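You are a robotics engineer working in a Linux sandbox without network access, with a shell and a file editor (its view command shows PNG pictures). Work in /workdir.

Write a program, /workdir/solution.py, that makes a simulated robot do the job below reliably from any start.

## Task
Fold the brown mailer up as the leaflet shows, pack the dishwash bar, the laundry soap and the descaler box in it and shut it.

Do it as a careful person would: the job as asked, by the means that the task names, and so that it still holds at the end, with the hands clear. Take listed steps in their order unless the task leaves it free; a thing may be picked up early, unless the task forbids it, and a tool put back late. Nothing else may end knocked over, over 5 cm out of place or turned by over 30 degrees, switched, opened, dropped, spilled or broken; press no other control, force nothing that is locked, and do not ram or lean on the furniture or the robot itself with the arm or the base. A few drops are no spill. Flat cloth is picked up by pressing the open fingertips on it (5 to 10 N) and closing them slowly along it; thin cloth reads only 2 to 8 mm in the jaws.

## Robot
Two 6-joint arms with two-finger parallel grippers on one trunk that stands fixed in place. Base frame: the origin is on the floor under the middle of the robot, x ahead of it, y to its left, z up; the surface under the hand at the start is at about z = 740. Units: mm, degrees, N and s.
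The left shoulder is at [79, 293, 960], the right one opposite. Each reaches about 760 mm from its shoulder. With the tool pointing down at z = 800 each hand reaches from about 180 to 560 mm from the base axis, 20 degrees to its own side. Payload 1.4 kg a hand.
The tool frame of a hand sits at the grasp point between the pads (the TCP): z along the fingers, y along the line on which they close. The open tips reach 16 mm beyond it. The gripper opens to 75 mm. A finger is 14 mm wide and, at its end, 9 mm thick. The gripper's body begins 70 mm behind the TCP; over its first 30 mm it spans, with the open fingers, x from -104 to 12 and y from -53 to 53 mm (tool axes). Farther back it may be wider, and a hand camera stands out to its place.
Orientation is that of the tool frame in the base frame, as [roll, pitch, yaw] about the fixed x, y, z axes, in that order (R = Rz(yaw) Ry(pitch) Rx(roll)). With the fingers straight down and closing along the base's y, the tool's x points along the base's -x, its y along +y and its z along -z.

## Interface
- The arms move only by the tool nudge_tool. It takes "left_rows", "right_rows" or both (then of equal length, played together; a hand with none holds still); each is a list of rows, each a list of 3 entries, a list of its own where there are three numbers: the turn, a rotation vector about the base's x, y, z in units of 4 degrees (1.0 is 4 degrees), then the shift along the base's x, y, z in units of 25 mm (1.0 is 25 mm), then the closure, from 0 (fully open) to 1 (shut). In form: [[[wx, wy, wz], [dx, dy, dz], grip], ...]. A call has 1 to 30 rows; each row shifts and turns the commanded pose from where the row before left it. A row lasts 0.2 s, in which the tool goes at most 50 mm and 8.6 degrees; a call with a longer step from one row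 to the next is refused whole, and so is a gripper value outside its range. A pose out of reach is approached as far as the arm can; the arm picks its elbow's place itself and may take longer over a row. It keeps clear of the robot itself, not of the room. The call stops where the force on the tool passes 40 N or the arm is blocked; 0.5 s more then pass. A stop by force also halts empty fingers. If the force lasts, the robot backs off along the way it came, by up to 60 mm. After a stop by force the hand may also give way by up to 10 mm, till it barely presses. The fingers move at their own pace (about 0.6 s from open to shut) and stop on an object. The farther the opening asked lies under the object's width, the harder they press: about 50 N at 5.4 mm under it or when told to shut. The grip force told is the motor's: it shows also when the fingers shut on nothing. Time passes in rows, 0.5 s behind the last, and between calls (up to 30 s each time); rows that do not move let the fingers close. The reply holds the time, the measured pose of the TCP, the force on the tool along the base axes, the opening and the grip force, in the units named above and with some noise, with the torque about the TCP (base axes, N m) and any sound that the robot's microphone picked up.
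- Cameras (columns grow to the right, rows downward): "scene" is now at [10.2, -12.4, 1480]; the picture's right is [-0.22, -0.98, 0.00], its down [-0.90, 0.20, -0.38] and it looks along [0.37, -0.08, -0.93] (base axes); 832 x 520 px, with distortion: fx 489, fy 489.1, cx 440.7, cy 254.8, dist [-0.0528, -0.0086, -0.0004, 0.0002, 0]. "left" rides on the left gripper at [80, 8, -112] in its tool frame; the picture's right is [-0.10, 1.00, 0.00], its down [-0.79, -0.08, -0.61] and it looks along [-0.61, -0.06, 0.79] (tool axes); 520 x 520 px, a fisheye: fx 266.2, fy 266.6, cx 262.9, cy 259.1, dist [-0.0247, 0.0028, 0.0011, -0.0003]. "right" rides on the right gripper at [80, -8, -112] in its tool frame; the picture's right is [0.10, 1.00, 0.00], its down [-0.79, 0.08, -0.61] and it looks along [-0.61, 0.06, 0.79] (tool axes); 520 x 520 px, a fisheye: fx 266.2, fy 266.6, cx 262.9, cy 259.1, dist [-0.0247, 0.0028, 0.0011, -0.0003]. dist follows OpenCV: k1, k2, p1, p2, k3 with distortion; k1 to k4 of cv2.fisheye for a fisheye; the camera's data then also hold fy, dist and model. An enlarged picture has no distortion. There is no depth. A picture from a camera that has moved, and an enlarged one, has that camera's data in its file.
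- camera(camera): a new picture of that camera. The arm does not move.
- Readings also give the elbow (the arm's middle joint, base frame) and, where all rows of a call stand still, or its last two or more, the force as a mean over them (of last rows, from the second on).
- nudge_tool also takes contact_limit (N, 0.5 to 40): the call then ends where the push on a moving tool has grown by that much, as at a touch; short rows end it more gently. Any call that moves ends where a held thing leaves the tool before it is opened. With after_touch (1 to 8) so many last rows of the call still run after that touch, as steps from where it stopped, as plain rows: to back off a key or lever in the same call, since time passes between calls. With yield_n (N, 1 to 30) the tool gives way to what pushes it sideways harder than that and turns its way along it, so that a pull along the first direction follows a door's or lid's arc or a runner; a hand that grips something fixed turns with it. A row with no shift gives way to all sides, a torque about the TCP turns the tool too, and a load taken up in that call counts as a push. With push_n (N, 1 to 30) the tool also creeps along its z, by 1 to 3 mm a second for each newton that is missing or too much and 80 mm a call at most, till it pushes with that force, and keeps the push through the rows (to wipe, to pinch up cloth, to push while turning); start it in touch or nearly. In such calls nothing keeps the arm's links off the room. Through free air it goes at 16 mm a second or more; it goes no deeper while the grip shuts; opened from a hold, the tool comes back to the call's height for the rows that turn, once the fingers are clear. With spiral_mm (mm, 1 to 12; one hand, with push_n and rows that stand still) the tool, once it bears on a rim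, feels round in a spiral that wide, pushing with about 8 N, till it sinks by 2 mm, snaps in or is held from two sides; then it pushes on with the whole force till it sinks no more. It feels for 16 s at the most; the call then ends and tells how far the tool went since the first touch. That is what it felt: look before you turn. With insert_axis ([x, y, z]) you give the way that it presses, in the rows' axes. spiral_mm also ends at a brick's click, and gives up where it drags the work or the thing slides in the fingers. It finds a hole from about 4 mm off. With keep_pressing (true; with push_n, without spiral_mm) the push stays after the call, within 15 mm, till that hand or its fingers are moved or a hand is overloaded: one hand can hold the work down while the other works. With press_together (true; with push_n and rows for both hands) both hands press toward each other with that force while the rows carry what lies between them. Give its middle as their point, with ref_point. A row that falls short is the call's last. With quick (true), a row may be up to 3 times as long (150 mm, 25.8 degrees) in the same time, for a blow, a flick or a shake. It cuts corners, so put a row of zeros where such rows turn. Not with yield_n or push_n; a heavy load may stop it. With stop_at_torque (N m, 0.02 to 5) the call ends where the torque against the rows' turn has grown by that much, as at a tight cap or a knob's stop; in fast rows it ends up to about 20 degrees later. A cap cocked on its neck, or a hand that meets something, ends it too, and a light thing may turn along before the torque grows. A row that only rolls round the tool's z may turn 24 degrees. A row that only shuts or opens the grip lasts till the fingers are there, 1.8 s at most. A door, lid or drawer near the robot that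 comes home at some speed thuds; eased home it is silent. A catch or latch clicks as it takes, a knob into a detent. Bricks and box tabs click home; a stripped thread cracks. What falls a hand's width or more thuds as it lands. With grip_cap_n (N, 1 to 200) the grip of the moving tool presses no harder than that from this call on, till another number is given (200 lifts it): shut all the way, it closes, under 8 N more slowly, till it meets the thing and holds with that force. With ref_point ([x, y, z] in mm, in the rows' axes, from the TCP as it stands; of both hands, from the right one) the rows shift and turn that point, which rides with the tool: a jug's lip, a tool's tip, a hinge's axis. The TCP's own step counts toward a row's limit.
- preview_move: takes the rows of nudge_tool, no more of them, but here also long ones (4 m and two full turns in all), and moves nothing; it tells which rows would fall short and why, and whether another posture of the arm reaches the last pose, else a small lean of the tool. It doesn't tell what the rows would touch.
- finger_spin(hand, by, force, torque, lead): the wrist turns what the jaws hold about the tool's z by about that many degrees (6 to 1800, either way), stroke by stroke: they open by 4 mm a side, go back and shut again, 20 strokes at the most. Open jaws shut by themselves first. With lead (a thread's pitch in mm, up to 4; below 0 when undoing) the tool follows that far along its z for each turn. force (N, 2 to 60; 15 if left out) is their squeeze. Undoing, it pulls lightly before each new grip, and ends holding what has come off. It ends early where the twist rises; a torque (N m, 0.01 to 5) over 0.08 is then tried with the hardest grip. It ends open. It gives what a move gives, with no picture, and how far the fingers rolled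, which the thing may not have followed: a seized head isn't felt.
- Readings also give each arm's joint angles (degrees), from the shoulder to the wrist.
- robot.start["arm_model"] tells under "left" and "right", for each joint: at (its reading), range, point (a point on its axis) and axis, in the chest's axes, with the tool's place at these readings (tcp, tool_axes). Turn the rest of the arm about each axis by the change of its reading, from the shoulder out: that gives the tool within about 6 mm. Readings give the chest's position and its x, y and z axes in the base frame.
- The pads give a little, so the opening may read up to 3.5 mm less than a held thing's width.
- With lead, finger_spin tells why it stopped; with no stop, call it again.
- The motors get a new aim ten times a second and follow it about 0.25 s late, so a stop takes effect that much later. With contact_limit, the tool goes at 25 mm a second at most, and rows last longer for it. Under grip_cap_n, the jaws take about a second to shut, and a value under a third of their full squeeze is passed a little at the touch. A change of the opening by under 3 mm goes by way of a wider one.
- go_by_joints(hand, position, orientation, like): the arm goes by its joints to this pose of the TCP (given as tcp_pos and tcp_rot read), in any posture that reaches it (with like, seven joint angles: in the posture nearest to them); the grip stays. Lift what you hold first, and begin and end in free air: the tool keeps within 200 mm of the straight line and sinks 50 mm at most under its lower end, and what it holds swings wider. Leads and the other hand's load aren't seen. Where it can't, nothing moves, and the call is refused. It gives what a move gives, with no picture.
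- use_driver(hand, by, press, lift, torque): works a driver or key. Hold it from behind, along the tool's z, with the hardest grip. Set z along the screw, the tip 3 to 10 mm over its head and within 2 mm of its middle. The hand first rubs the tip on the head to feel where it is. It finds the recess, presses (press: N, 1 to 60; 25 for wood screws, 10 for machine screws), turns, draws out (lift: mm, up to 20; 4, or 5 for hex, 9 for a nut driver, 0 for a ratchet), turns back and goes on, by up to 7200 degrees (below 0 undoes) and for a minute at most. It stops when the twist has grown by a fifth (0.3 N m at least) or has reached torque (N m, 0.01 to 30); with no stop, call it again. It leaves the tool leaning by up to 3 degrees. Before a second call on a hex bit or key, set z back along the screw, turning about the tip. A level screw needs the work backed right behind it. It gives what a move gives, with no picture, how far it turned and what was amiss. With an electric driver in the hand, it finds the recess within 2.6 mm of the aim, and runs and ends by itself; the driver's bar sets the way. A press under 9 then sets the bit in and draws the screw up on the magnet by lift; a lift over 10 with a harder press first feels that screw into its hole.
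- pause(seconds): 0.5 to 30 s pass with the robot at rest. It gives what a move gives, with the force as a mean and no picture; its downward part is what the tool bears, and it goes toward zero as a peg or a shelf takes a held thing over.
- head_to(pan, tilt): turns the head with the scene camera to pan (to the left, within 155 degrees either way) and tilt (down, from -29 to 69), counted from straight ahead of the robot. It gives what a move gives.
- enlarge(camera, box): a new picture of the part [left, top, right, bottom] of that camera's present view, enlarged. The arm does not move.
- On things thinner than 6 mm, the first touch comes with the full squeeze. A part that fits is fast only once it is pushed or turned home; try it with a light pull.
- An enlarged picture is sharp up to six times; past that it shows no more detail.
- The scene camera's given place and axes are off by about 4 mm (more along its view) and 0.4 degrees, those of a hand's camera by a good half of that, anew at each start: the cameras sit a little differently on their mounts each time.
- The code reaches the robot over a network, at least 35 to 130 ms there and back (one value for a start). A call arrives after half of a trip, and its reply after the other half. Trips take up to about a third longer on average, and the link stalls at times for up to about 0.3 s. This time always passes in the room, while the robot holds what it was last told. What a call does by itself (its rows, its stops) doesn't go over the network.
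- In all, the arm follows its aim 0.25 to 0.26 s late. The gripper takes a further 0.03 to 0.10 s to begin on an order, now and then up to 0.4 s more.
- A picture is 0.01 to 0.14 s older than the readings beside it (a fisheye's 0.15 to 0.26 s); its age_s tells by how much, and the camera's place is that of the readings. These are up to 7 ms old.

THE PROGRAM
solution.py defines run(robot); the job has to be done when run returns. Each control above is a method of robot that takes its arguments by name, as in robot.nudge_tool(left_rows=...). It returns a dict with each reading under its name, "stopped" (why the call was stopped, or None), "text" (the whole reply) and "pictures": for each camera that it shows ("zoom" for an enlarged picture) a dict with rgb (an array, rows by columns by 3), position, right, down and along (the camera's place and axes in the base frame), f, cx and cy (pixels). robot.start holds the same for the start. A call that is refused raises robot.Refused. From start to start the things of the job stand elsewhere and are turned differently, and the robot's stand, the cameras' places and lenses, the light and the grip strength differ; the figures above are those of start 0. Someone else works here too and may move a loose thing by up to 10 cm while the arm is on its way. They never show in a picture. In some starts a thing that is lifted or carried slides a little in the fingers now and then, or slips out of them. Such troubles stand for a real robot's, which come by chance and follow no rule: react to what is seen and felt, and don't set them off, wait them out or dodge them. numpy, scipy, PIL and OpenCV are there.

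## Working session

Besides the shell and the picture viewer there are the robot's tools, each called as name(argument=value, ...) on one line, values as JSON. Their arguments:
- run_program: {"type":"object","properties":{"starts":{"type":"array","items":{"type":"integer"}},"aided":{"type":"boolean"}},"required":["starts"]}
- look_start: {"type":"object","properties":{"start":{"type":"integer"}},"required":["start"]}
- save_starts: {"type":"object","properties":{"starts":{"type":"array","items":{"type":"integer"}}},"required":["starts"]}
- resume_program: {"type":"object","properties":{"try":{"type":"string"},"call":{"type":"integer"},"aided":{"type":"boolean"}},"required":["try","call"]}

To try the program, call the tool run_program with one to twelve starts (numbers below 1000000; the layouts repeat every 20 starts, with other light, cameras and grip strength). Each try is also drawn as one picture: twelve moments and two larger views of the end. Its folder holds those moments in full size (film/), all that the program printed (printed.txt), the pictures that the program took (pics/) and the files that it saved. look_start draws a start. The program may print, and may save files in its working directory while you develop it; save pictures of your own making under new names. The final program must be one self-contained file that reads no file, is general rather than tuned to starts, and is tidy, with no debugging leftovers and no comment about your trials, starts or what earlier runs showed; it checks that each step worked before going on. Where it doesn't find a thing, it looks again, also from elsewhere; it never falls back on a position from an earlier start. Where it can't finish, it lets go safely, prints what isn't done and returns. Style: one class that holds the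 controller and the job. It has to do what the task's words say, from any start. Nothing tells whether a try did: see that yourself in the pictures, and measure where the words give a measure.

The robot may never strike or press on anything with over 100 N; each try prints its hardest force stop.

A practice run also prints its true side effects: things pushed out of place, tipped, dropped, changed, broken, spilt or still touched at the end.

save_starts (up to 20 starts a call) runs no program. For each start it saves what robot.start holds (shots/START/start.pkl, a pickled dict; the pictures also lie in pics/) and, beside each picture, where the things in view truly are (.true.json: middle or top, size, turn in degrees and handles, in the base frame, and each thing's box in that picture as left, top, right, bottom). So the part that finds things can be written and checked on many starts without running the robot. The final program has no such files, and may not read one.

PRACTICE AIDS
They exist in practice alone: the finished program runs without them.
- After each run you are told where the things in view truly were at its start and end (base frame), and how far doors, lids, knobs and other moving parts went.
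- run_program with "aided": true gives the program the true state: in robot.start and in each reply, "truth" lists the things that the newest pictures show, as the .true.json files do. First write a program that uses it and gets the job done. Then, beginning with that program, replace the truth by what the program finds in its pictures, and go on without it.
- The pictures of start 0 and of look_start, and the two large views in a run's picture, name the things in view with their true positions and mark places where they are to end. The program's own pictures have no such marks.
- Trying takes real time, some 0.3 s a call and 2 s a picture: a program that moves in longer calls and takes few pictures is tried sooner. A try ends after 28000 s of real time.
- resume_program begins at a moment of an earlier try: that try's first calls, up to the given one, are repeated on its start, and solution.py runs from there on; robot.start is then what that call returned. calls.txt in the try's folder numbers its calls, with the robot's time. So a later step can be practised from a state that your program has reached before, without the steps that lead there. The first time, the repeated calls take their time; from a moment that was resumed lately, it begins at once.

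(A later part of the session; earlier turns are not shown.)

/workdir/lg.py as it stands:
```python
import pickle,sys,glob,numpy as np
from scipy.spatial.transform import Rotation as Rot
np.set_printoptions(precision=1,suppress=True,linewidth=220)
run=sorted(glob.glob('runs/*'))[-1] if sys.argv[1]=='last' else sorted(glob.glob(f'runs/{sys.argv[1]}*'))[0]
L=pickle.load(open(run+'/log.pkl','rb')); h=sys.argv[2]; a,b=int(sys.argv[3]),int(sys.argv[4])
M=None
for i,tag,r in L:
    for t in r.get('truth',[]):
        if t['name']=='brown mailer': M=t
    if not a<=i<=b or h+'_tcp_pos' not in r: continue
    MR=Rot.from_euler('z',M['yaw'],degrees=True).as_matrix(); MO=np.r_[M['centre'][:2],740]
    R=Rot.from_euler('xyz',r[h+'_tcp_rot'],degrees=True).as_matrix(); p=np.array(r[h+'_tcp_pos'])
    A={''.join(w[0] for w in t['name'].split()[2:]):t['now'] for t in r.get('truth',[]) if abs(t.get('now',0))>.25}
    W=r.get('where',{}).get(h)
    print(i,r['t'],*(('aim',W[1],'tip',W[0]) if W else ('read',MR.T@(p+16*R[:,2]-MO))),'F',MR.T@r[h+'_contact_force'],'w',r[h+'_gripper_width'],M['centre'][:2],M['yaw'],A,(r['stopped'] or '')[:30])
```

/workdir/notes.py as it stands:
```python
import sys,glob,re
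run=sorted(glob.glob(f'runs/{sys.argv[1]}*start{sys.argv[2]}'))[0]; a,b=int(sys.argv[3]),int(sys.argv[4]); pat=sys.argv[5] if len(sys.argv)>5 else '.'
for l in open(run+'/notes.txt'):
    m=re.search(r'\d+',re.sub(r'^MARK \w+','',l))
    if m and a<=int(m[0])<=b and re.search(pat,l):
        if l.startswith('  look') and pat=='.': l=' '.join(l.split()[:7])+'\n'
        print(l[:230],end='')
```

```bash
cd /workdir && python3 notes.py 131 61 345 512 | grep -v "^look" | cut -c1-215 | head -90; python3 lg.py 131_start61 right 386 396 | cut -c1-200
```

```text
347 b165 r:89,-29,74 lag-2,-5,1 F1,-1,3 w64.9 bw=88 lbe=92 low=1 rbe=92 riw=13 rwt=62 row=90 M=(365,-130,-102,0)
348 w r:89,-27,63 lag-7,-3,5 F-1,-1,3 w58.2 rbe=91 rwt=73 rfe=90
349 w66 r:82,-28,64 lag2,-5,0 F3,-1,2 w40.5 riw=9 rwt=80 fw=84 rfe=94
350 w62 r:85,-28,63 lag-1,-5,3 F0,0,5 w30.7 riw=11 rwt=83 M=(366,-127,-103,0)
351 w55 r:86,-28,57 lag-2,-5,3 F3,-1,10 w26.6 riw=26 rwt=88
352 w46 r:87,-27,48 lag-1,-5,1 F2,-2,6 w22.9 riw=43 rwt=99 fw=86 rfe=92
353 w30 r:85,-24,34 lag3,-6,2 F2,-2,4 w23.7 riw=58
354 w14 r:83,-21,19 lag3,-4,2 F4,-1,4 w30.1 lbe=93 rbe=89 riw=60 rwt=98 row=89 rfe=90
355 pinch r:96,-19,19 lag-3,1,3 F-3,1,1 w9.9 lbe=92 rbe=90 riw=109 rwt=70 row=90 M=(366,-128,-102,0)
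355 ! forced l:-110,25,39 lag4,12,10 F0,-3,12 w1.7 r:96,-19,19 lag-3,1,3 F-3,1,1 w9.9 
372 grasp l:-102,28,39 lag2,0,0 F-2,-4,0 w2.3 lbe=94 l=-68 llw=83 rlw=88 fw=84 M=(364,-130,-101,1)
373 held l:-102,21,34 lag7,10,10 F1,3,11 w2.3 bw=92 lbe=93 l=-64 llw=82 fw=83 rfe=87 M=(360,-130,-102,1)
374 eased l:-102,25,37 lag3,3,7 F-3,-2,6 w2.3 bw=88 lbe=94 llw=83 riw=62 M=(360,-129,-102,0)
377 gathered r:83,-21,66 lag1,0,-2 F0,0,0 w62.0 llw=82 rwt=51 row=85 rfe=89
378 w r:95,-22,56 lag-1,2,-1 F0,-1,1 w57.6 row=73 rfe=88
379 w66 r:85,-23,60 lag6,-2,-4 F2,0,-1 w40.4 bw=89 lbe=95 rwt=52 row=90 rfe=90 M=(359,-127,-103,1)
380 w62 r:89,-25,57 lag2,-2,-3 F1,0,0 w30.6 lbe=96 llw=81 riw=63 rwt=54 M=(359,-124,-104,1)
381 w55 r:92,-26,53 lag4,-3,-2 F3,1,0 w17.0 bw=88 lbe=97 riw=85 rwt=66 M=(358,-123,-104,0)
382 w46 r:90,-24,47 lag3,-3,-1 F1,0,1 w23.0 riw=78 rwt=68 row=89 M=(359,-123,-104,0)
383 w30 r:89,-21,32 lag7,-3,-1 F2,0,2 w21.7 riw=85 rwt=77 row=90
384 w14 r:85,-18,16 lag5,-2,-1 F1,1,0 w30.7 riw=84 rwt=75 row=89 rfe=89
385 pinch r:98,-16,16 lag-1,4,0 F-6,7,1 w8.6 lbe=96 riw=110 rwt=70 row=90 rfe=90 M=(359,-124,-104,0)
386 up r:96,-15,53 lag-2,1,0 F1,-1,1 w13.8 bw=91 lbe=97 low=2 riw=106 M=(357,-124,-105,3)
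388 shut r:97,-14,53 lag-1,2,0 F2,1,0 w8.2 bw=90 llw=82 riw=113 rwt=67 M=(358,-125,-104,2)
389 wrung r:95,-15,51 lag1,-6,6 F6,-1,4 w10.9 lbe=98 riw=101 rwt=80 M=(360,-121,-105,2)
inspect 401 seen/true {'left wing': (97, 81), 'back': (87, 76), 'right outer': (90, 51), 'right top': (83, 51), 'right inner': (97, 61)}
MARK right 401 bw=76 lbe=90 l=-64 llw=81 rbe=90 riw=61 rwt=51 row=51 rlw=93 tf=1 fw=83 rfe=87 lfe=85 M=(360,-122,-104,0)
MARK right 401 bw=76 lbe=90 l=-64 llw=81 rbe=90 riw=61 rwt=51 row=51 rlw=93 tf=1 fw=83 rfe=87 lfe=85 M=(360,-122,-104,0)
STOP 405 stopped in row 2 (right hand): the force on the tool passed its limit at 101 N (the readings are from after the stop); the commanded pose is now the measured one
405 ! the right hand was l:-297,-9,153 lag0,0,0 F0,-2,0 w37.0 r:92,-23,70 lag0,0,0 F1,0,6 w38.3 bw=79 l=-66 rbe=111 riw=56 rwt=56 row=62 rfe=88 M=(360,-121,-104,0)
inspect 419 seen/true {'left wing': (98, 81), 'back': (87, 74), 'right outer': (90, 51), 'right top': (83, 55), 'right inner': (97, 57)}
STOP 423 stopped in row 2 (right hand): the force on the tool passed its limit at 40 N (the readings are from after the stop); the commanded pose is now the measured one
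425 grasp r:107,-21,34 lag2,-1,2 F-1,0,9 w24.2 bw=73 rbe=79 riw=38 rwt=102 row=4 fw=82 rfe=78 M=(377,-108,-110,4)
426 carried r:112,-20,39 lag0,-14,5 F-1,-4,21 w23.7 low=-2 rbe=80 riw=36 rwt=105 rfe=79 M=(372,-110,-108,12)
428 under l:-228,-17,33 lag-7,-1,-4 F-7,2,0 w0.0 liw=5 lwt=5 low=3 rbe=81 riw=39 rwt=104 rfe=80 M=(371,-114,-107,10)
429 set l:-213,-17,55 lag-4,-2,-3 F-1,-1,-1 w0.0 r:110,-19,39 lag3,3,2 F1,0,9 w18.3 liw=9 lwt=10 low=20 riw=40 row=3 M=(372,-114,-108,7)
430 up l:-117,-17,112 lag-3,-3,-2 F-2,-3,-1 w0.0 r:110,-19,39 lag2,4,2 F0,0,8 w16.9 liw=3 lbe=91 lwt=4 low=90 riw=48 rwt=98 fw=83 lfe=90 M=(373,-115,-108,7)
inspect 443 seen/true {'right wing': (97, 92), 'left wing': (97, 81), 'back': (87, 71), 'right outer': (90, 15), 'right top': (83, 59), 'right inner': (97, 63)}
MARK second 443 bw=71 liw=1 lbe=90 lwt=1 l=-66 low=45 llw=81 rbe=87 riw=63 rwt=59 row=15 rlw=92 tf=1 fw=83 rfe=91 lfe=90 M=(357,-132,-103,0)
447 grasp r:100,-20,31 lag-5,0,-1 F0,-1,3 w2.1 bw=70 lbe=89 l=-69 rbe=91 riw=85 rwt=77 row=12 fw=84 rfe=92 M=(362,-132,-105,1)
449 carried r:100,-21,31 lag-3,1,2 F0,0,5 w2.1 rbe=93 row=15 fw=83 rfe=94 M=(356,-93,-116,0)
453 b165 l:-90,-25,76 lag1,-1,4 F-1,0,4 w64.9 liw=44 lbe=98 lwt=31 low=92 rbe=94 row=16 fw=84 lfe=112 M=(355,-96,-117,0)
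454 w l:-89,-24,64 lag7,0,7 F0,1,5 w58.1 liw=65 lbe=96 lwt=24 lfe=103
455 w66 l:-83,-24,64 lag-5,-1,1 F-3,-2,3 w40.6 liw=75 lbe=95 lwt=19 rfe=95 lfe=105
456 w62 l:-85,-23,65 lag0,1,6 F-3,1,8 w30.5 liw=82 lbe=94 lwt=14 rbe=95 rwt=78 row=17 rfe=96 lfe=107 M=(353,-100,-118,0)
457 w55 l:-85,-24,63 lag2,1,10 F-7,-2,18 w29.0 liw=88 lbe=93 lwt=12 lfe=103
458 w46 l:-86,-26,60 lag0,-2,15 F-9,-2,29 w27.0 liw=95 lbe=92 lwt=9 low=91 lfe=98
STOP 459 stopped in row 3 (left hand): the force on the tool passed its limit at 47 N (the readings are from after the stop); the commanded pose is now the measured one
STOP 460 stopped in row 5 (left hand): the force on the tool passed its limit at 52 N (the readings are from after the stop); the commanded pose is now the measured one
460 ! the left hand was  l:-83,-24,62 lag0,0,0 F-4,-1,16 w32.9 r:104,-19,31 lag0,0,0 F1,0,-1 w2.1 lbe=93 lwt=12 rbe=96 row=18 rfe=97 lfe=102 M=(352,-100,-118,0)
inspect 475 seen/true {'lid': (-64, -70), 'right wing': (98, 92), 'left wing': (86, 81), 'back': (87, 72), 'right outer': (90, 18), 'right top': (83, 61), 'right inner': (97, 65), 'left top': (35, 15), 'left inner':
481 grasp r:105,-20,31 lag0,0,-1 F-1,1,0 w2.0 bw=71 liw=58 lbe=90 lwt=15 l=-70 low=51 rbe=91 row=10 fw=83 rfe=89 lfe=93 M=(348,-101,-116,0)
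483 carried r:106,-21,30 lag-2,1,2 F0,4,14 w2.0 rbe=94 riw=84 row=15 rfe=94 M=(348,-100,-116,0)
486 gathered l:-91,-20,64 lag-9,2,-4 F-4,-2,0 w63.0 liw=63 lwt=7 low=71 row=16 rfe=95 M=(348,-101,-117,0)
STOP 487 stopped in row 2 (left hand): the held thing left the tool; the commanded pose is now the measured one
488 w l:-99,-22,57 lag-3,2,0 F-1,3,2 w58.5 liw=56 lwt=10 low=66 riw=85 row=15 rfe=94
489 w66 l:-87,-22,59 lag-9,2,-4 F-4,3,0 w38.1 liw=15 lwt=-5 low=89
490 w62 l:-91,-22,57 lag-6,3,-2 F-2,0,1 w29.8 liw=10 lwt=-6 low=86 row=16 rfe=95 M=(346,-103,-117,0)
491 w55 l:-90,-22,54 lag-3,2,2 F-4,-3,4 w24.3 liw=7 lwt=-9 low=90 M=(346,-104,-117,0)
492 w46 l:-89,-22,51 lag-3,1,6 F-4,-4,15 w23.0 liw=16 lbe=91 low=91 lfe=94
493 w30 l:-89,-20,45 lag-6,0,14 F-3,-2,27 w24.5 liw=29 lfe=93
494 w14 l:-88,-24,35 lag-9,-5,18 F-4,-5,36 w30.0 liw=31 lbe=90 lwt=-6 low=90
STOP 495 stopped in row 1 (left hand): the force on the tool passed its limit at 47 N (the readings are from after the stop); the commanded pose is now the measured one
STOP 496 stopped in row 3 (left hand): the force on the tool passed its limit at 56 N (the readings are from after the stop); the commanded pose is now the measured one
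496 ! the left hand was  l:-100,-18,46 lag0,0,0 F-1,-2,10 w4.6 r:101,-22,30 lag0,0,0 F0,-1,5 w2.0 liw=2 lwt=1 lfe=90
512 end l:-522,-293,246 lag2,-1,5 F0,1,0 w27.0 r:361,79,244 lag0,0,-1 F-1,-2,0 w24.9 bw=70 liw=30 lwt=2 low=55 rbe=91 riw=65 rwt=61 row=18 fw=82 rfe=91 M=(334,-116,-112,0)
386 590.5 aim [ 98. -16.  53.] tip [ 96.2 -14.9  53.5] F [ 1.2 -1.   0.7] w 13.8 [357.0, -124.0] -105.0 {'rwt': 70.0, 'lbe': 96.9, 'riw': 105.5, 'row': 89.7, 'rfe': 89.8, 'rbe': 89.6, 'low': 1.8, 'lfe
387 591.4 aim [ 98. -16.  53.] tip [ 96.2 -14.8  53.5] F [ 0.8 -1.2  0.3] w 13.8 [357.0, -125.0] -105.0 {'rwt': 70.0, 'lbe': 96.9, 'riw': 105.5, 'row': 89.6, 'rfe': 89.8, 'rbe': 89.6, 'low': 1.8, 'lfe
388 592.4 aim [ 98. -16.  53.] tip [ 97.3 -13.9  53.3] F [2.  1.3 0.2] w 8.2 [358.0, -125.0] -104.0 {'rwt': 67.4, 'lbe': 96.7, 'riw': 112.6, 'row': 90.4, 'rfe': 90.0, 'rbe': 90.0, 'low': 1.8, 'lfe': 8
389 594.6 aim [93.8 -8.7 44.9] tip [ 94.7 -14.8  50.9] F [ 6.5 -0.6  4.5] w 10.9 [360.0, -121.0] -105.0 {'rwt': 79.6, 'lbe': 97.5, 'riw': 100.8, 'row': 90.4, 'rfe': 90.1, 'rbe': 90.0, 'lfe': 85.0, 'lo
390 596.5 aim [ 99.9 -16.   52.5] tip [ 95.3 -13.9  56.7] F [-1.8  2.7 -0.7] w 18.5 [360.0, -122.0] -104.0 {'rwt': 66.3, 'lbe': 97.0, 'riw': 77.1, 'row': 87.4, 'rfe': 89.2, 'rbe': 89.5, 'low': 0.7, 'l
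391 597.5 aim [ 95.3 -13.9 100. ] tip [ 94.8 -13.8 104.7] F [-0.9  1.6 -0.8] w 18.4 [360.0, -122.0] -104.0 {'lbe': 96.9, 'riw': 61.9, 'low': 0.6, 'lfe': 85.0, 'rwt': 51.5, 'rfe': 86.6, 'lwt': 0.3, 'ro
392 598.3 aim [ 94.8 -13.8 104.7] tip [ 94.5 -13.9 104.7] F [-0.7  0.4 -0.6] w 18.4 [360.0, -122.0] -104.0 {'lbe': 96.8, 'riw': 61.9, 'low': 0.6, 'lfe': 85.0, 'rwt': 51.5, 'rfe': 86.6, 'lwt': 0.3, 'ro
393 599.6 aim [ 94.8 -13.8 104.7] tip [ 94.5 -13.9 104.7] F [ 0.5  0.1 -0.8] w 18.4 [360.0, -122.0] -104.0 {'lbe': 90.2, 'riw': 61.4, 'low': 0.5, 'lfe': 85.0, 'rwt': 51.3, 'rfe': 86.6, 'lwt': 0.3, 'rb
394 600.7 aim [ 94.8 -13.8 104.7] tip [ 94.5 -13.9 104.7] F [-0.5  1.1 -0.5] w 18.4 [360.0, -122.0] -104.0 {'riw': 61.4, 'lbe': 90.2, 'rwt': 51.3, 'rfe': 86.6, 'rbe': 89.5, 'row': 51.3, 'lfe': 85.0, '
395 601.7 aim [ 94.8 -13.8 104.7] tip [ 94.5 -13.9 104.8] F [-1.9 -0.1 -0.6] w 18.4 [360.0, -122.0] -104.0 {'riw': 61.4, 'rwt': 51.3, 'rfe': 86.6, 'rbe': 89.5, 'row': 51.3, 'llw': 81.2, 'lbe': 90.2, '
396 602.7 aim [ 94.5 -13.9 150. ] tip [ 94.9 -14.2 149.9] F [ 0.6 -0.7 -0.6] w 18.4 [360.0, -122.0] -104.0 {'riw': 61.4, 'rwt': 51.3, 'llw': 81.2, 'lbe': 90.2, 'rfe': 86.6, 'rbe': 89.5, 'row': 51.3, '
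```

```bash
cd /workdir && wc -l src/*.py && cat src/c_job.py
```

```text
   449 src/a_geom.py
   403 src/b_ctrl.py
   562 src/c_job.py
   329 src/d_pack.py
    91 src/dev.py
    70 src/e_main.py
  1904 total
    # Getting ready

    def park(self, *hands):
        """Takes hands up and out to their own sides, clear of the scene camera's view."""
        poses = {}
        for hand in hands:
            if self.aim[hand][1][2] < 900:
                self.rise(hand, 150)
            rest = (np.diag([-1.0, 1, -1]), np.array([270.0, -SIDE[hand] * 480, 1000]))
            first, last = (self.inverse(hand, pose)[0] for pose in (self.aim[hand], rest))
            poses[hand] = []
            for share in (0.2, 0.45, 0.7, 1):
                axes, place = self.forward(hand, first + share * (last - first))[0]
                place[2] = max(place[2], min(self.aim[hand][1][2] + 150 * share, 960))
                poses[hand].append((Rotation.from_matrix(axes).as_matrix(), place, self.grip[hand]))
        self.send(poses)

    def get_clear(self):
        """Takes the force off both hands at once, lets go of any card and backs out of the work."""
        self.send({hand: [(*self.read_pose(hand), self.grip[hand])] for hand in HANDS}, step=25)
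        for hand in HANDS:
            tips, axes = self.where(hand)
            width = self.reading[f"{hand}_gripper_width"]
            grip = max(0.0, 0.7 - width / 75) if 0.8 < width < 20 else self.grip[hand]
            if np.linalg.norm(tips) < 400:
                self.move({hand: [(tips, axes, grip)]})
                self.move({hand: [(tips - 60 * axes[:, 2], axes)]}, step=25)
        for hand in HANDS + HANDS[:1]:      # one arm may be in the other's way
            with suppress(RuntimeError):
                self.park(hand)

    def find_mailer(self):
        for pan, tilt in ((-8, 60), (-25, 56), (12, 56)):
            self.reading = self.robot.head_to(pan=pan, tilt=tilt)
            self.state[self.SLOT["mailer"]] = [330, -140, -90]
            if self.survey(span=240, twist=60):
                return
        raise RuntimeError("the flat mailer is not found")

    def calibrate(self, hand):
        """Looks at the flat blank from several postures, which gives the arm's joint offsets."""
        s = SIDE[hand]
        measured = False
        for tips, spin, lean in (((50 * s, 110, 120), 0, 10), ((120 * s, 150, 80), 45 * s, 15),
                                 ((90 * s, 90, 90), -35 * s, 0)):
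            square = turn(UP, -90 - self.state[20])
            tips = square @ tips
            while np.linalg.norm(self.from_shoulder(hand, tips)[:2]) > 590:
                tips -= 0.02 * self.from_shoulder(hand, tips) * [1, 1, 0]
            axes, (here, held) = self.leaning(hand, [tips], square @ attitude(spin, lean)), self.where(hand)
            self.go(hand, ((here + tips) / 2, turn_by(turn_vector(axes @ held.T) / 2) @ held, 0.0), (tips, axes))
            view = self.view_of(hand)
            if not measured and self.find_fingertips(hand, view):
                measured = True
                view = self.view_of(hand)
            if self.absorb(hand, view, 0.3) is None:
                self.look(hand, slack=40)
        self.park(hand)

    def get_ready(self):
        self.park(*HANDS)
        self.find_mailer()
        self.seek_products()
        self.calibrate("right")
        self.calibrate("left")

    def stand_aside(self, hand, y=100, far=190, height=150):
        place = np.array([far * SIDE[hand], y, 150])
        self.travel(hand, place, self.leaning(hand, [place], attitude()), height=height)

    # Holding and sliding

    def hold_down(self, hand, place, axes, force=16.0, height=110, against=(0, 0)):
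        """Pins the card to the table with the shut fingertips, leaning against a push that is to come."""
        spot = np.array([*place, 3.0])
        axes = self.leaning(hand, [spot, spot + height * UP], axes)
        self.travel(hand, spot + height * UP, axes, 1.0, height)
        self.look(hand)
        self.go(hand, (spot + 14 * UP, axes))
        spot[2] = self.touch_down(hand, spot, axes)
        if spot[2] > 14:
            raise RuntimeError("something is in the way of the hand that is to hold the mailer")
        self.go(hand, Way(spot, axes, force=0.9 * force * (0.27 * np.array([*against, 0]) - UP)), step=12)
        self.press(hand, force)

    def slide_blank(self):
        """Slides the flat blank under both hands' fingertips to where both reach its lid."""
        target = self.clear_of_tray(*CREASING_PLACE)
        for _ in range(5):
            x, y, yaw = target - self.state[self.SLOT["mailer"]]
            if np.hypot(x, y) < 18 and abs(yaw) < 7:
                return
            x, y, yaw = np.array([x, y, yaw]) / max(1, np.hypot(x, y) / 90, abs(yaw) / 40)
            self.frame = {}
            shift = self.mailer_pose()[0].T @ [x, y, 0]
            square = turn(UP, -90 - self.state[20])
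            spots = {hand: np.array([SIDE[hand] * 135, 98, 3.0]) for hand in HANDS}
            ways = {hand: [turn(UP, yaw * f) @ spot + shift * f**0.6 for f in np.linspace(0, 1, 5)]
                    for hand, spot in spots.items()}
            axes = {hand: self.leaning(hand, way + [way[0] + 70 * UP, way[-1] + 70 * UP], square @ attitude())
                    for hand, way in ways.items()}
            for hand in HANDS:
                self.travel(hand, spots[hand] + 70 * UP, axes[hand], 1.0, 70)
            self.look("right")
            self.go_both({hand: [(spots[hand] + 12 * UP, axes[hand])] for hand in HANDS})
            extra = {hand: (self.touch_down(hand, spots[hand], axes[hand]) - 3) * UP for hand in HANDS}
            drag = {hand: ways[hand][-1] - spots[hand] for hand in HANDS}
            force = {hand: 5 * drag[hand] / max(15, np.linalg.norm(drag[hand])) - 11 * UP for hand in HANDS}
            for part in (slice(0, 4), slice(4, 5), slice(4, 5)):
                self.move({hand: [Way(p + extra[hand], axes[hand], force=force[hand]) for p in ways[hand][part]]
                           for hand in HANDS}, step=12); self.note('slide', *HANDS)
                for hand in HANDS:
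                    extra[hand] += np.clip(ways[hand][part][-1] - self.where(hand)[0], -12, 12) * [0.7, 0.7, 0]
            ends = {hand: self.where(hand)[0] for hand in HANDS}
            self.move({hand: [(ends[hand] + z * UP, axes[hand]) for z in (0, 10, 70)] for hand in HANDS}, step=25)
            across = ends["right"] - ends["left"]
            yaw = np.degrees(np.arctan2(across[1], across[0]))
            middle = (ends["right"] + ends["left"]) / 2 - turn(UP, yaw) @ [0, 98, 0]
            self.state[self.SLOT["mailer"]] += [*(self.mailer_pose()[0] @ middle)[:2], yaw]
            self.look("right", slack=15)

    def clear_of_tray(self, x, yaw, room=0.0):
        """A place at this x, as near the middle and this yaw as may be, that leaves the blank room on its left."""
        rim = np.vstack([polygon for polygon, _, _ in RIMS.values()]) - [room, 0, 0]
        for y, turned in [(y, yaw) for y in range(-80, -215, -5)] + [(-215, yaw - less) for less in range(0, 24, 2)]:
            placed = rim @ turn(UP, turned).T + [x, y, 0]
            if all(np.hypot(*(placed - place)[:, :2].T).min() > 82 for place, _ in self.products.values()):
                break
        return x, y, turned

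    # Folding

    def lift_edge(self, hand, name, at, length, axes, force):
        """Lifts a flap's free edge to some 30 degrees with the outer pad of the open gripper.

        A lying flap is bent up by friction alone, a little at a time: what stays of each bend
        lets the pad get a deeper hold. The force is what the crease takes at the edge.
        """
        root, out, up = hinge(name, at, self.angles)
        edge = root + length * out
        level = self.leaning(hand, [edge - 30 * out + 70 * UP, edge - 65 * out + 30 * UP], axes, np.cross(UP, out))
        bends, misses, caught = 0, 0, False
        while misses < 7:
            if not caught:
                tool = turn(np.cross(UP, out), (1.5, 0, 3)[misses % 3]) @ level
                squeeze = -out * (1.6 * force + 7 + 0.5 * misses)
                self.travel(hand, pad_way(edge + 7 * out + 50 * UP, tool, -out, 75).tips, tool, 0.0, 80)
                self.look(hand, loose={name: 5})
                edge = root + length * out - 1.5 * UP
                beside = pad_way(edge + 7 * out, tool, -out, 75).tips
                self.go(hand, (beside + 8 * UP, tool))
                edge[2] += self.touch_down(hand, beside, tool) - beside[2]
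            path = [pad_way(edge + 7 * out + UP, tool, -out, 75)] if caught else []
            self.go(hand, *path, *(pad_way(edge, tool, -out, 75, squeeze - press * UP) for press in (4, 4, 3)), step=10); self.note('lift sq',hand)
            angles = np.array([0.2, 0.6, 1]) * (21 if bends == 0 else 27)
            points = [edge + length * (swing(out, up, angle)[0] - out) for angle in angles]
            path = [pad_way(point, tool, -out, 75, squeeze) for point in points]
            self.go(hand, *path, step=25); self.note('lift',hand)
            caught = self.lag(hand) @ out > 0.4 * (self.aimed(hand) - path[-1].tips) @ -out
            bends, misses = bends + caught, misses + (not caught)
            if bends > 2:
                return tool
            away = [*(edge + 7 * out)[:2], points[-1][2]] if caught else points[-1] + 30 * UP
            self.go(hand, pad_way(away, tool, -out, 75), step=20)
        raise RuntimeError(f"the {name} could not be lifted")

    def get_behind(self, hand, name, at, length, axes):
        """Lowers the outer pad behind a flap that stands at a slant; gives the tool's axes."""
        root, out, up = hinge(name, at, self.angles)

        def beside(tool):
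            edge = root + length * swing(out, up, self.angles[name])[0]
            return pad_way(edge + 10 * out - min(18, edge[2] - 6) * UP, tool, -out, 75).tips

        tool = self.leaning(hand, [beside(axes), beside(axes) + 60 * UP], axes, np.cross(UP, out))
        self.travel(hand, beside(tool) + 60 * UP, tool, 0.0, 75)
        self.look(hand, loose={name: 8})
        self.go(hand, (beside(tool), tool))
        return tool

    def press_over(self, hand, name, at, length, tool, force, first, last, hold):
        """Pushes a raised flap on with the outer pad, which at first reaches hold mm below its edge."""
        root, out, up = hinge(name, at, self.angles)
        end, hold = root - length * out, min(hold, length * heading(first)[1] - 4)
        leant = self.leaning(hand, [end, end + 70 * UP], turn(np.cross(UP, out), 20) @ tool)

        def way(angle):
            direction, onward = swing(out, up, angle)
            below_edge = np.interp(angle, [first, 75], [hold, 11]) * (UP if angle < 90 else direction)
            point = root + direction * length - below_edge
            point[2] += np.interp(angle, [100, 178], [0, 3])
            share = np.interp(angle, [45, 80], [0, 1])
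            axes = turn_by(turn_vector(leant @ tool.T) * np.interp(angle, [45, 120], [0, 1])) @ tool
            opening = np.interp(angle, [35, 75, 135, 165], [75, 42, 34, 22])
            return pad_way(point, axes, -out, opening, force * (share * onward - (1 - share) * 2 * out))

        self.go(hand, *map(way, np.linspace(first, last, 2 + (last - first) // 13)), step=12); self.note(name, *HANDS)

    def let_flap_go(self, hand, name, at):
        root, out, _ = hinge(name, at, self.angles)
        tips, axes = self.where(hand)
        clear = root + 30 * out + 85 * UP
        self.go(hand, (tips + 5 * out + 20 * UP, axes), (clear, self.leaning(hand, [clear], axes)), step=25)
        self.rise(hand, 85)

    def crease_wing(self, hand):
        """Presses a wing over flat, from where it springs back to about square."""
        s, name = SIDE[hand], f"{hand} wing"
        self.slide_blank()
        self.stand_aside(hand)
        self.hold_down(OTHER[hand], (-52 * s, 180), attitude(0, 10, 90 - 90 * s), against=(s, 0))
        if self.angles.get(name, 0.0) < 25:
            tool, first = self.lift_edge(hand, name, 205, 53, attitude(), 3), 58
        else:
            tool, first = self.get_behind(hand, name, 205, 53, attitude()), int(self.angles[name])
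        self.press_over(hand, name, 205, 53, tool, 3, first, 170, 8)
        self.press(hand, 6)
        self.let_flap_go(hand, name, 205)
        self.angles[name] = 90.0

    def take_wing(self, at=(158, 9), lean=2.5):
        """Grasps the right wing, so far along and over the lid; gives the tips' place and the tool's axes."""
        def grasp():
            axes, origin = panel_frames(self.angles)["lid"]
            return origin + axes @ [98, *at]

        axes = self.leaning("right", [grasp(), grasp() + 70 * UP], attitude(0, lean, 270), np.array([0, 1, 0]))
        self.travel("right", grasp() + 70 * UP, axes, 0.2, grasp()[2] + 70)
        self.look("right")
        return self.grasp("right", grasp(), axes, "wing"), axes

    def leave_wing(self, slack):
        self.go("right", (*self.where("right"), 0.6))
        self.rise("right", 170)
        self.look("right", slack=slack, loose={"back": 8, "lid": 10, "left back ear": 8, "right back ear": 8})

    def raise_back_wall(self):
        """Draws the lid forward by its right wing, so that the back wall folds up under it."""
        self.stand_aside("right")
        self.hold_down("left", (25, 15), attitude(-180, 30, 0), force=20, height=90, against=(0, 1))
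        angle = self.angles.get("back", 0.0)
        slope = angle + self.angles.get("lid", 0.0)
        tips, axes = self.take_wing((154, 6), 13 - slope)
        root, out, up = hinge("back", 98, {})
        lever = tips - root - 63 * swing(out, up, angle)[0]

        def way(angle, y=0.0, z=0.0):
            rotation = turn([1, 0, 0], np.interp(angle, [0, 30, 110, 150], [0, 12, 15, 34]) - slope)
            hold = root + 63 * swing(out, up, angle)[0] + rotation @ lever
            return Way(hold, rotation @ axes, None, np.array([0, y, z]))

        def crease():
            tips, held = self.where("right")
            return tips - held @ axes.T @ lever - root

        share, tries = 1.0, 0
        while angle < 108:
            aim = min(angle + 17, 122)
            pull = [np.interp(aim, [0, 30, 60, 100, 125], part) for part in ([0, -4, -8, -10, -6], [6, 6, 4, 0, -8])]
            self.go("right", way(aim, *share * np.array(pull)), step=15)
            before, angle = angle, np.degrees(np.arctan2(crease()[2], crease()[1]))
            share = min(share + 0.15, 1.6) if angle < before + 8 else max(share - 0.1, 1.0)
            tries += 1
            if tries > 14:
                raise RuntimeError("the back wall does not fold")
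        self.go("right", way(angle, -3, -13), step=15); self.note('z','right')
        self.go("left", ([-5, 0, 70], attitude(-180, 30, 0)), ([-100, -10, 160], attitude(-150, 30, 0))); self.note('z','right')
        self.go("right", way(124, -4, -12), way(133, -3, -11), step=15); self.note('z','right')
< truncated lines 277-310 >
...        floor, link, tool = (turn([1, 0, 0], share * angle) for share in (1, 0.85, 0.45))
            return Way(front + floor @ (back - front) + link @ wall + tool @ (tips - back - wall), tool @ axes,
                       None, pull * link @ wall / 63)

        self.go("right", *map(way, np.linspace(10, 70, 7)), step=20); self.note('floor', *HANDS)
        self.reading = self.robot.pause(seconds=5)
        self.go("right", way(52, 1), way(40, 1), step=20); self.note('floor', *HANDS)
        place, held = self.where("left")
        self.go("left", (place + [0, -5, 60], held), (place + [-90, -5, 80], held), step=25)
        self.go("right", way(20, 0), way(0, 0), step=20)
        self.angles["front"] = 35.0
        self.leave_wing(8); self.note('floor', 'right')

    def raise_front_wall(self):
        """Presses the slanting front wall over, nearly in line with the pin."""
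        self.hold_down("right", (32, 18), attitude(42, 20, 178), force=17, height=140, against=(0, -1))
        tool = self.get_behind("left", "front", -65, 62.3, attitude(-90, 30, 0))
        self.press_over("left", "front", -65, 62.3, tool, 4.5, int(self.angles["front"]), 138, 18)
        self.press("left", 12, 1.6, np.array([0, 0.3, -1]))
        low = self.where("left")[0][2] - 2.5
        for _ in range(8):
            self.go("left", (self.aimed("left") + [0, 0.6, -2], self.where("left", self.aim["left"])[1])); self.note('fp', 'left')
            if self.where("left")[0][2] < low or self.reading["left_contact_force"][2] > 22:
                break
        self.reading = self.robot.pause(seconds=5)
        self.let_flap_go("left", "front", -65)
        self.angles.update({"front": 87.0, "left front ear": -18.0, "right front ear": -18.0})

    def fold_ear(self, hand, end):
        """Pushes an ear of a standing wall far round, from where it springs back to about square."""
        name, s = f"{hand} {end} ear", SIDE[hand]
        sense = 1 if end == "back" else -1
        spins = -s * np.array([28, 58, 58, 62] if end == "back" else [55, 28, 0, -20])
        self.drag_to_work_place()
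        self.stand_aside(hand, 0, 230)
        self.hold_down(OTHER[hand], (-55 * s, -32), attitude(0, 20, 90 - 80 * s), force=18, height=140)
        lean = np.eye(3)

        def way(angle, gap, force=0, height=None):
            raised = (force > 0) * np.interp(angle, [-10, 20, 100, 150], [0, 1, 1, 0]) * max(0, 86 - self.angles[end])
            root, out, up = hinge(name, 95 * sense, {end: self.angles[end] + raised})
            direction, onward = swing(out, up, angle)
            axes = lean @ attitude(np.interp(angle, [0, 45, 90, 152], spins), 7 + 7 * sense, 90 + 35 * s)
            behind = gap + max(0, -20 * axes[:, 2] @ onward)
            tips = root + np.interp(angle, [50, 90], [46, 42]) * direction - behind * onward
            return Way(np.array([*tips[:2], height or tips[2]]), axes, 1.0, force * onward)

        first, gap = min(self.angles.get(name, 0), 40) - 5, 24 if end == "back" else 37
        lean = self.lean_for(hand, [way(first, gap + 5, 0, 100), way(first, gap + 5), way(90, 9), way(165, 9)])
        self.travel(hand, *way(first, gap, 0, 100)[:3], 100)
        self.look(hand, loose={end: 8, name: 8})
        self.go(hand, way(first, gap), way(first, 15, 1.5), step=25)
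        self.follow(hand, [way(angle, 9, 1.5) for angle in np.linspace(first, 155, 13)[1:]], 2); self.note(name, hand)
        self.reading = self.robot.pause(seconds=8)
        self.go(hand, way(135, 9), way(105, 9), step=25)
        self.rise(hand, 100)
        self.angles[name] = 90.0; self.note(name,hand)

    def grasp(self, hand, tips, axes, what):
        """Lowers the open fingers over card and shuts them; gives the place of their tips."""
        self.go(hand, (tips, axes))
        self.go(hand, (tips, axes, 1.0)); self.note('grasp', hand)
        if self.reading[f"{hand}_gripper_width"] < 0.8:
            raise RuntimeError(f"the {what} is not in the jaws")
        return self.where(hand)[0]

    def wedge_way(self, hand, angle, force=1.0, radius=None):
        """The shut fingers under a side flap that stands at this angle."""
        root, out, up = hinge(f"{hand} outer", -15, {})
        direction, onward = swing(out, up, angle)
        tips = root + (radius or np.interp(angle, [5, 45], [122, 112])) * direction - 4 * onward
        axes = attitude(-33 * SIDE[hand], np.interp(angle, [20, 60], [35, 25]), 90 + 90 * SIDE[hand])
        return Way(tips, axes, 1.0, force * onward)

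    def leave_flap(self, hand):
        way = partial(self.wedge_way, hand)
        self.go(hand, way(60, 0), way(40, 0), way(25, 0), way(20, 0, 160), step=25)
        self.rise(hand, 130)
        self.angles.update({f"{hand} outer": 40.0, f"{hand} top": 5.0, f"{hand} inner": 2.0})

    def stand_first_side(self):
        """Tips the mailer by its front wall, to get a finger under the right flap, and bends that up."""
        self.drag_to_work_place()
        self.travel("right", *self.wedge_way("right", 25, 0, 170)[:3])
        front, back = hinge("front", -60, {})[0], hinge("back", -60, {})[0]
        tips, axes = self.hold_front_wall(-60)
        slant = self.angles["front"]
        tilt, upright = turn([1, 0, 0], -15), turn([1, 0, 0], slant - 93)
        self.go("left", (back + tilt @ (tips - back), tilt @ axes), step=20); self.note('tilt', 'left')
        self.go("right", self.wedge_way("right", 4, 0, 152), self.wedge_way("right", 5), step=25); self.note('under', 'right')
        self.go_both({"left": [(tips, axes), Way(tips, axes, None, -5 * UP)],
                      "right": [self.wedge_way("right", angle) for angle in (11, 22)]}, step=20); self.note('set', *HANDS)
        self.go("right", *(self.wedge_way("right", angle) for angle in (35, 50, 65, 80, 88)), step=25); self.note('up', *HANDS)
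        self.go("left", Way(front + upright @ (tips - front), upright @ axes, None, -8 * UP), step=15); self.note('upright', *HANDS)
        self.reading = self.robot.pause(seconds=4)
        self.go("left", (tips + 0.6 * (front + upright @ (tips - front) - tips), turn([1, 0, 0], slant - 87) @ axes))
        self.leave_flap("right")
        self.let_go("left"); self.note('rel', 'right')
        self.angles["front"] = 85.0

    def take_box(self):
        """Grasps the finished right wall; gives the tips' place and the tool's axes."""
        place, axes = np.array([105, -20, 32.0]), attitude(0, 10)
        self.travel("right", place + 60 * UP, axes, 0.5, 90)
        self.look("right")
        return self.grasp("right", place, axes, "right wall"), axes

    def carry_box(self, tips, axes, target, tilt=0.0):
        """Drags the box by its right wall to a place, its left side raised by tilt; gives the hold's new place."""
        x, y, yaw = np.array(target) - self.state[self.SLOT["mailer"]]
        shift, foot, raised = self.mailer_pose()[0].T @ [x, y, 0], np.array([110, 0, 0]), turn([0, 1, 0], tilt)
        ways = [(turn(UP, yaw * f) @ (foot + raised @ (tips - foot)) + shift * f, turn(UP, yaw * f) @ raised @ axes)
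                for f in (0, 0.33, 0.67, 1)]
        self.go("right", *ways, step=25)
        missed = (self.where("right")[0] - ways[-1][0]) * [1, 1, 0]
        self.state[self.SLOT["mailer"]] = np.array(target) + self.mailer_pose()[0] @ missed
        self.frame = {}
        return foot + raised.T @ (self.where("right")[0] - foot)

    def stand_second_side(self):
        """Tips the box by its right wall, to get a finger under the left flap, and bends that up."""
        self.stand_aside("left", 0, 300)
        tips, axes = self.take_box()
        tips = self.carry_box(tips, axes, (WORK_PLACE[0], max(self.state[19], -180), WORK_PLACE[1]), 9); self.note('carried', 'right')
        self.travel("left", *self.wedge_way("left", 14, 0, 160)[:3])
        self.go("left", self.wedge_way("left", 18), step=25); self.note('under', 'left')
        self.go_both({"right": [(tips, axes), Way(tips, axes, None, -8 * UP)],
                      "left": [self.wedge_way("left", angle) for angle in (24, 30)]}, step=20); self.note('set', *HANDS)
        self.go("left", *(self.wedge_way("left", angle) for angle in (45, 60, 75, 88)), step=25); self.note('up', *HANDS)
        self.reading = self.robot.pause(seconds=3)
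        self.leave_flap("left")
        self.let_go("right")

    def hold_wall(self, hand, end):
        """Grasps an ear of a wall and holds it just over the floor, which keeps that wall upright."""
        name, sense = f"{hand} {end} ear", 1 if end == "back" else -1

        def place(angle):
            root, out, up = hinge(name, 102 * sense, {**self.angles, end: angle})
            return root + 40 * swing(out, up, self.angles[name])[0]

        axes = attitude(0, 10)
        ways = [(place(75), axes), (place(75) + 60 * UP, axes), (place(92) - 6 * UP, turn([sense, 0, 0], 20) @ axes)]
        axes = self.lean_for(hand, ways, np.array([0, 1, 0])) @ axes
        self.travel(hand, place(75) + 60 * UP, axes, 0.4, 100)
        self.look(hand, loose={end: 8, name: 8})
        slant = self.angles[end]
        tips = self.grasp(hand, place(slant), axes, name) - place(slant)

        def way(angle, force):
            return Way(tips + place(min(angle, 92)), turn([sense, 0, 0], angle - slant) @ axes, None, -force * UP)

        self.go(hand, way((slant + 92) / 2, 4), way(96, 10), way(96, 15), step=15); self.note('held', hand)
        lowest = self.where(hand)[0][2]
        for force in (9, 6, 4, 2, 0):
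            self.go(hand, way(90, force)); self.note('eased', hand)
            if self.where(hand)[0][2] > lowest + 2.5:
                break
        self.angles[end] = 89.0

    def let_go(self, hand, grip=0.5, height=100):
        self.go(hand, self.where(hand))
        self.go(hand, (*self.where(hand), grip))
        self.rise(hand, height)

    def over_side(self, hand, point, lean, opening, force=None):
        """The Way for the inner finger's pad at a point, given outward and up from the foot of a side wall."""
        root, out, up = hinge(f"{hand} outer", -22, {})
        axes = turn(np.cross(UP, out), lean) @ attitude(0, np.interp(point[0], [20, 100], [12, 0]))
        return pad_way(root + point @ np.array([out, up]), axes, out, opening, force and force @ np.array([out, up]))

    def roll_side(self, hand):
        """Pushes the side flap up and on over the ears with the back of the inner finger."""
        way = partial(self.over_side, hand)
        self.travel(hand, *way((130, 130), 15, 75)[:3], 130)
        self.look(hand, slack=8, loose={f"{hand} outer": 8})
        self.go(hand, way((126, 50), 15, 75))
        path = [way(116 * heading(angle)[:2] + (7, 0), 15, 75, (-2, 0)) for angle in range(30, 91, 15)]
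        for angle in range(105, 166, 15):
            direction, onward = heading(angle)[:2], heading(angle + 90)[:2]
            point = (-4, 63) + 48 * direction - 5 * onward
            path.append(way(point, 15, float(np.clip(16 - point[0], 12, 75)), tuple(3 * onward)))
        self.go(hand, *path, step=20); self.note('b165', hand)

    def gather_side(self, hand):
        """Pushes a side flap that has sprung back, curled from a first roll, upright with the outer finger."""
        way = partial(self.over_side, hand)
        self.travel(hand, *way((0, 130), 28, 75)[:3], 130)
        self.look(hand, slack=8)
        self.go(hand, way((0, 74), 30, 75), way((-25, 78), 28, 70, (-2, 0)), way((-50, 76), 22, 62, (-2, 0)), step=15); self.note('gathered', hand)

    def close_side(self, hand):
        """Brings a side flap over the ears and pinches it."""
        if self.angles[f"{hand} inner"] > 35:
            self.gather_side(hand)
        else:
            self.roll_side(hand)
        self.pinch_side(hand)

    def pinch_side(self, hand):
        """Draws the inner wall down between the jaws, and pinches its foot over the slots."""
        way = partial(self.over_side, hand)
        self.go(hand, way((-42, 68), 20, 58, (0, -3)), step=12); self.note('w', hand)
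        for inward, height, lean, force in ((38, 66, 20, 3), (28, 62, 20, 5), (24, 55, 15, 6),
                                            (21, 46, 8, 6), (22, 30, 0, 3), (26, 14, 0, 0)):
            self.go(hand, way((-inward, height), lean, inward + 2, (-5, -force)), step=10); self.note('w%d' % height, hand)
        self.go(hand, way((-8, 14), 0, 10, (-2, 0))._replace(grip=1.0)); self.note('pinch', hand)
        if not 6 < self.reading[f"{hand}_gripper_width"] < 18:
            raise RuntimeError(f"the {hand} wall does not close")

    def lock_side(self, hand):
        """Wrings the top of the pinched wall inward: that drags the inner wall down until its tabs click."""
        inward, clicks = np.array([0, -SIDE[hand], 0]), self.clicks
        tips, axes = self.where(hand)[0] * [1, 1, 0] + 53 * UP, attitude()
        corner = tips + [4.5 * SIDE[hand], 0, 13]

        def way(lean, grip, force=None):
            return Way(corner + turn(inward, lean) @ (tips - corner), turn(inward, lean) @ axes, grip, force)

        loose = 0.95 - self.reading[f"{hand}_gripper_width"] / 75
        self.go(hand, (*self.where(hand), loose), way(0, loose - 0.02), step=25); self.note('up', hand)
        for first in (0, -10, -10, 0):
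            self.go(hand, way(first, None))
            self.go(hand, way(first, 1.0)); self.note('shut', hand)
            self.go(hand, *(way(lean, 1.0, -8 * UP) for lean in range(first + 6, 27, 6)), step=9); self.note('wrung', hand)
            self.go(hand, self.where(hand), (*self.where(hand), 0.72), way(8, 0.75))
            if self.clicks > clicks:
                return True
        return False

    def finish_side(self, hand):
        """Locks a pinched wall, and pinches it anew if its tabs do not click."""
        for _ in range(3):
            if self.lock_side(hand):
                self.rise(hand, 100)
                self.settle({f"{hand} {name}": angle for name, angle in (
                    ("outer", 90.0), ("top", 83.0), ("inner", 97.0), ("front ear", 90.0), ("back ear", 90.0))})
                return
            self.go(hand, self.over_side(hand, (-42, 68), 20, 58), step=15)
            self.pinch_side(hand)
        raise RuntimeError(f"the tabs of the {hand} wall do not click")

    def settle(self, angles):
        """Notes creases that can no longer move."""
        self.angles.update(angles)
        self.settled.update(angles)

    def finish_first_side(self):
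        self.hold_wall("left", "back")
        self.close_side("right")
        self.finish_side("right")
        self.let_go("left")
        self.settle({"back": 87.0})

    def finish_second_side(self):
        tips, axes = self.take_box()
        self.go("right", Way(self.carry_box(tips, axes, PACKING_PLACE), axes, None, -8 * UP)); self.note('carried', 'right')
        self.close_side("left")
        self.let_go("right")
        self.stand_aside("right", 0, 230)
        self.finish_side("left")
```

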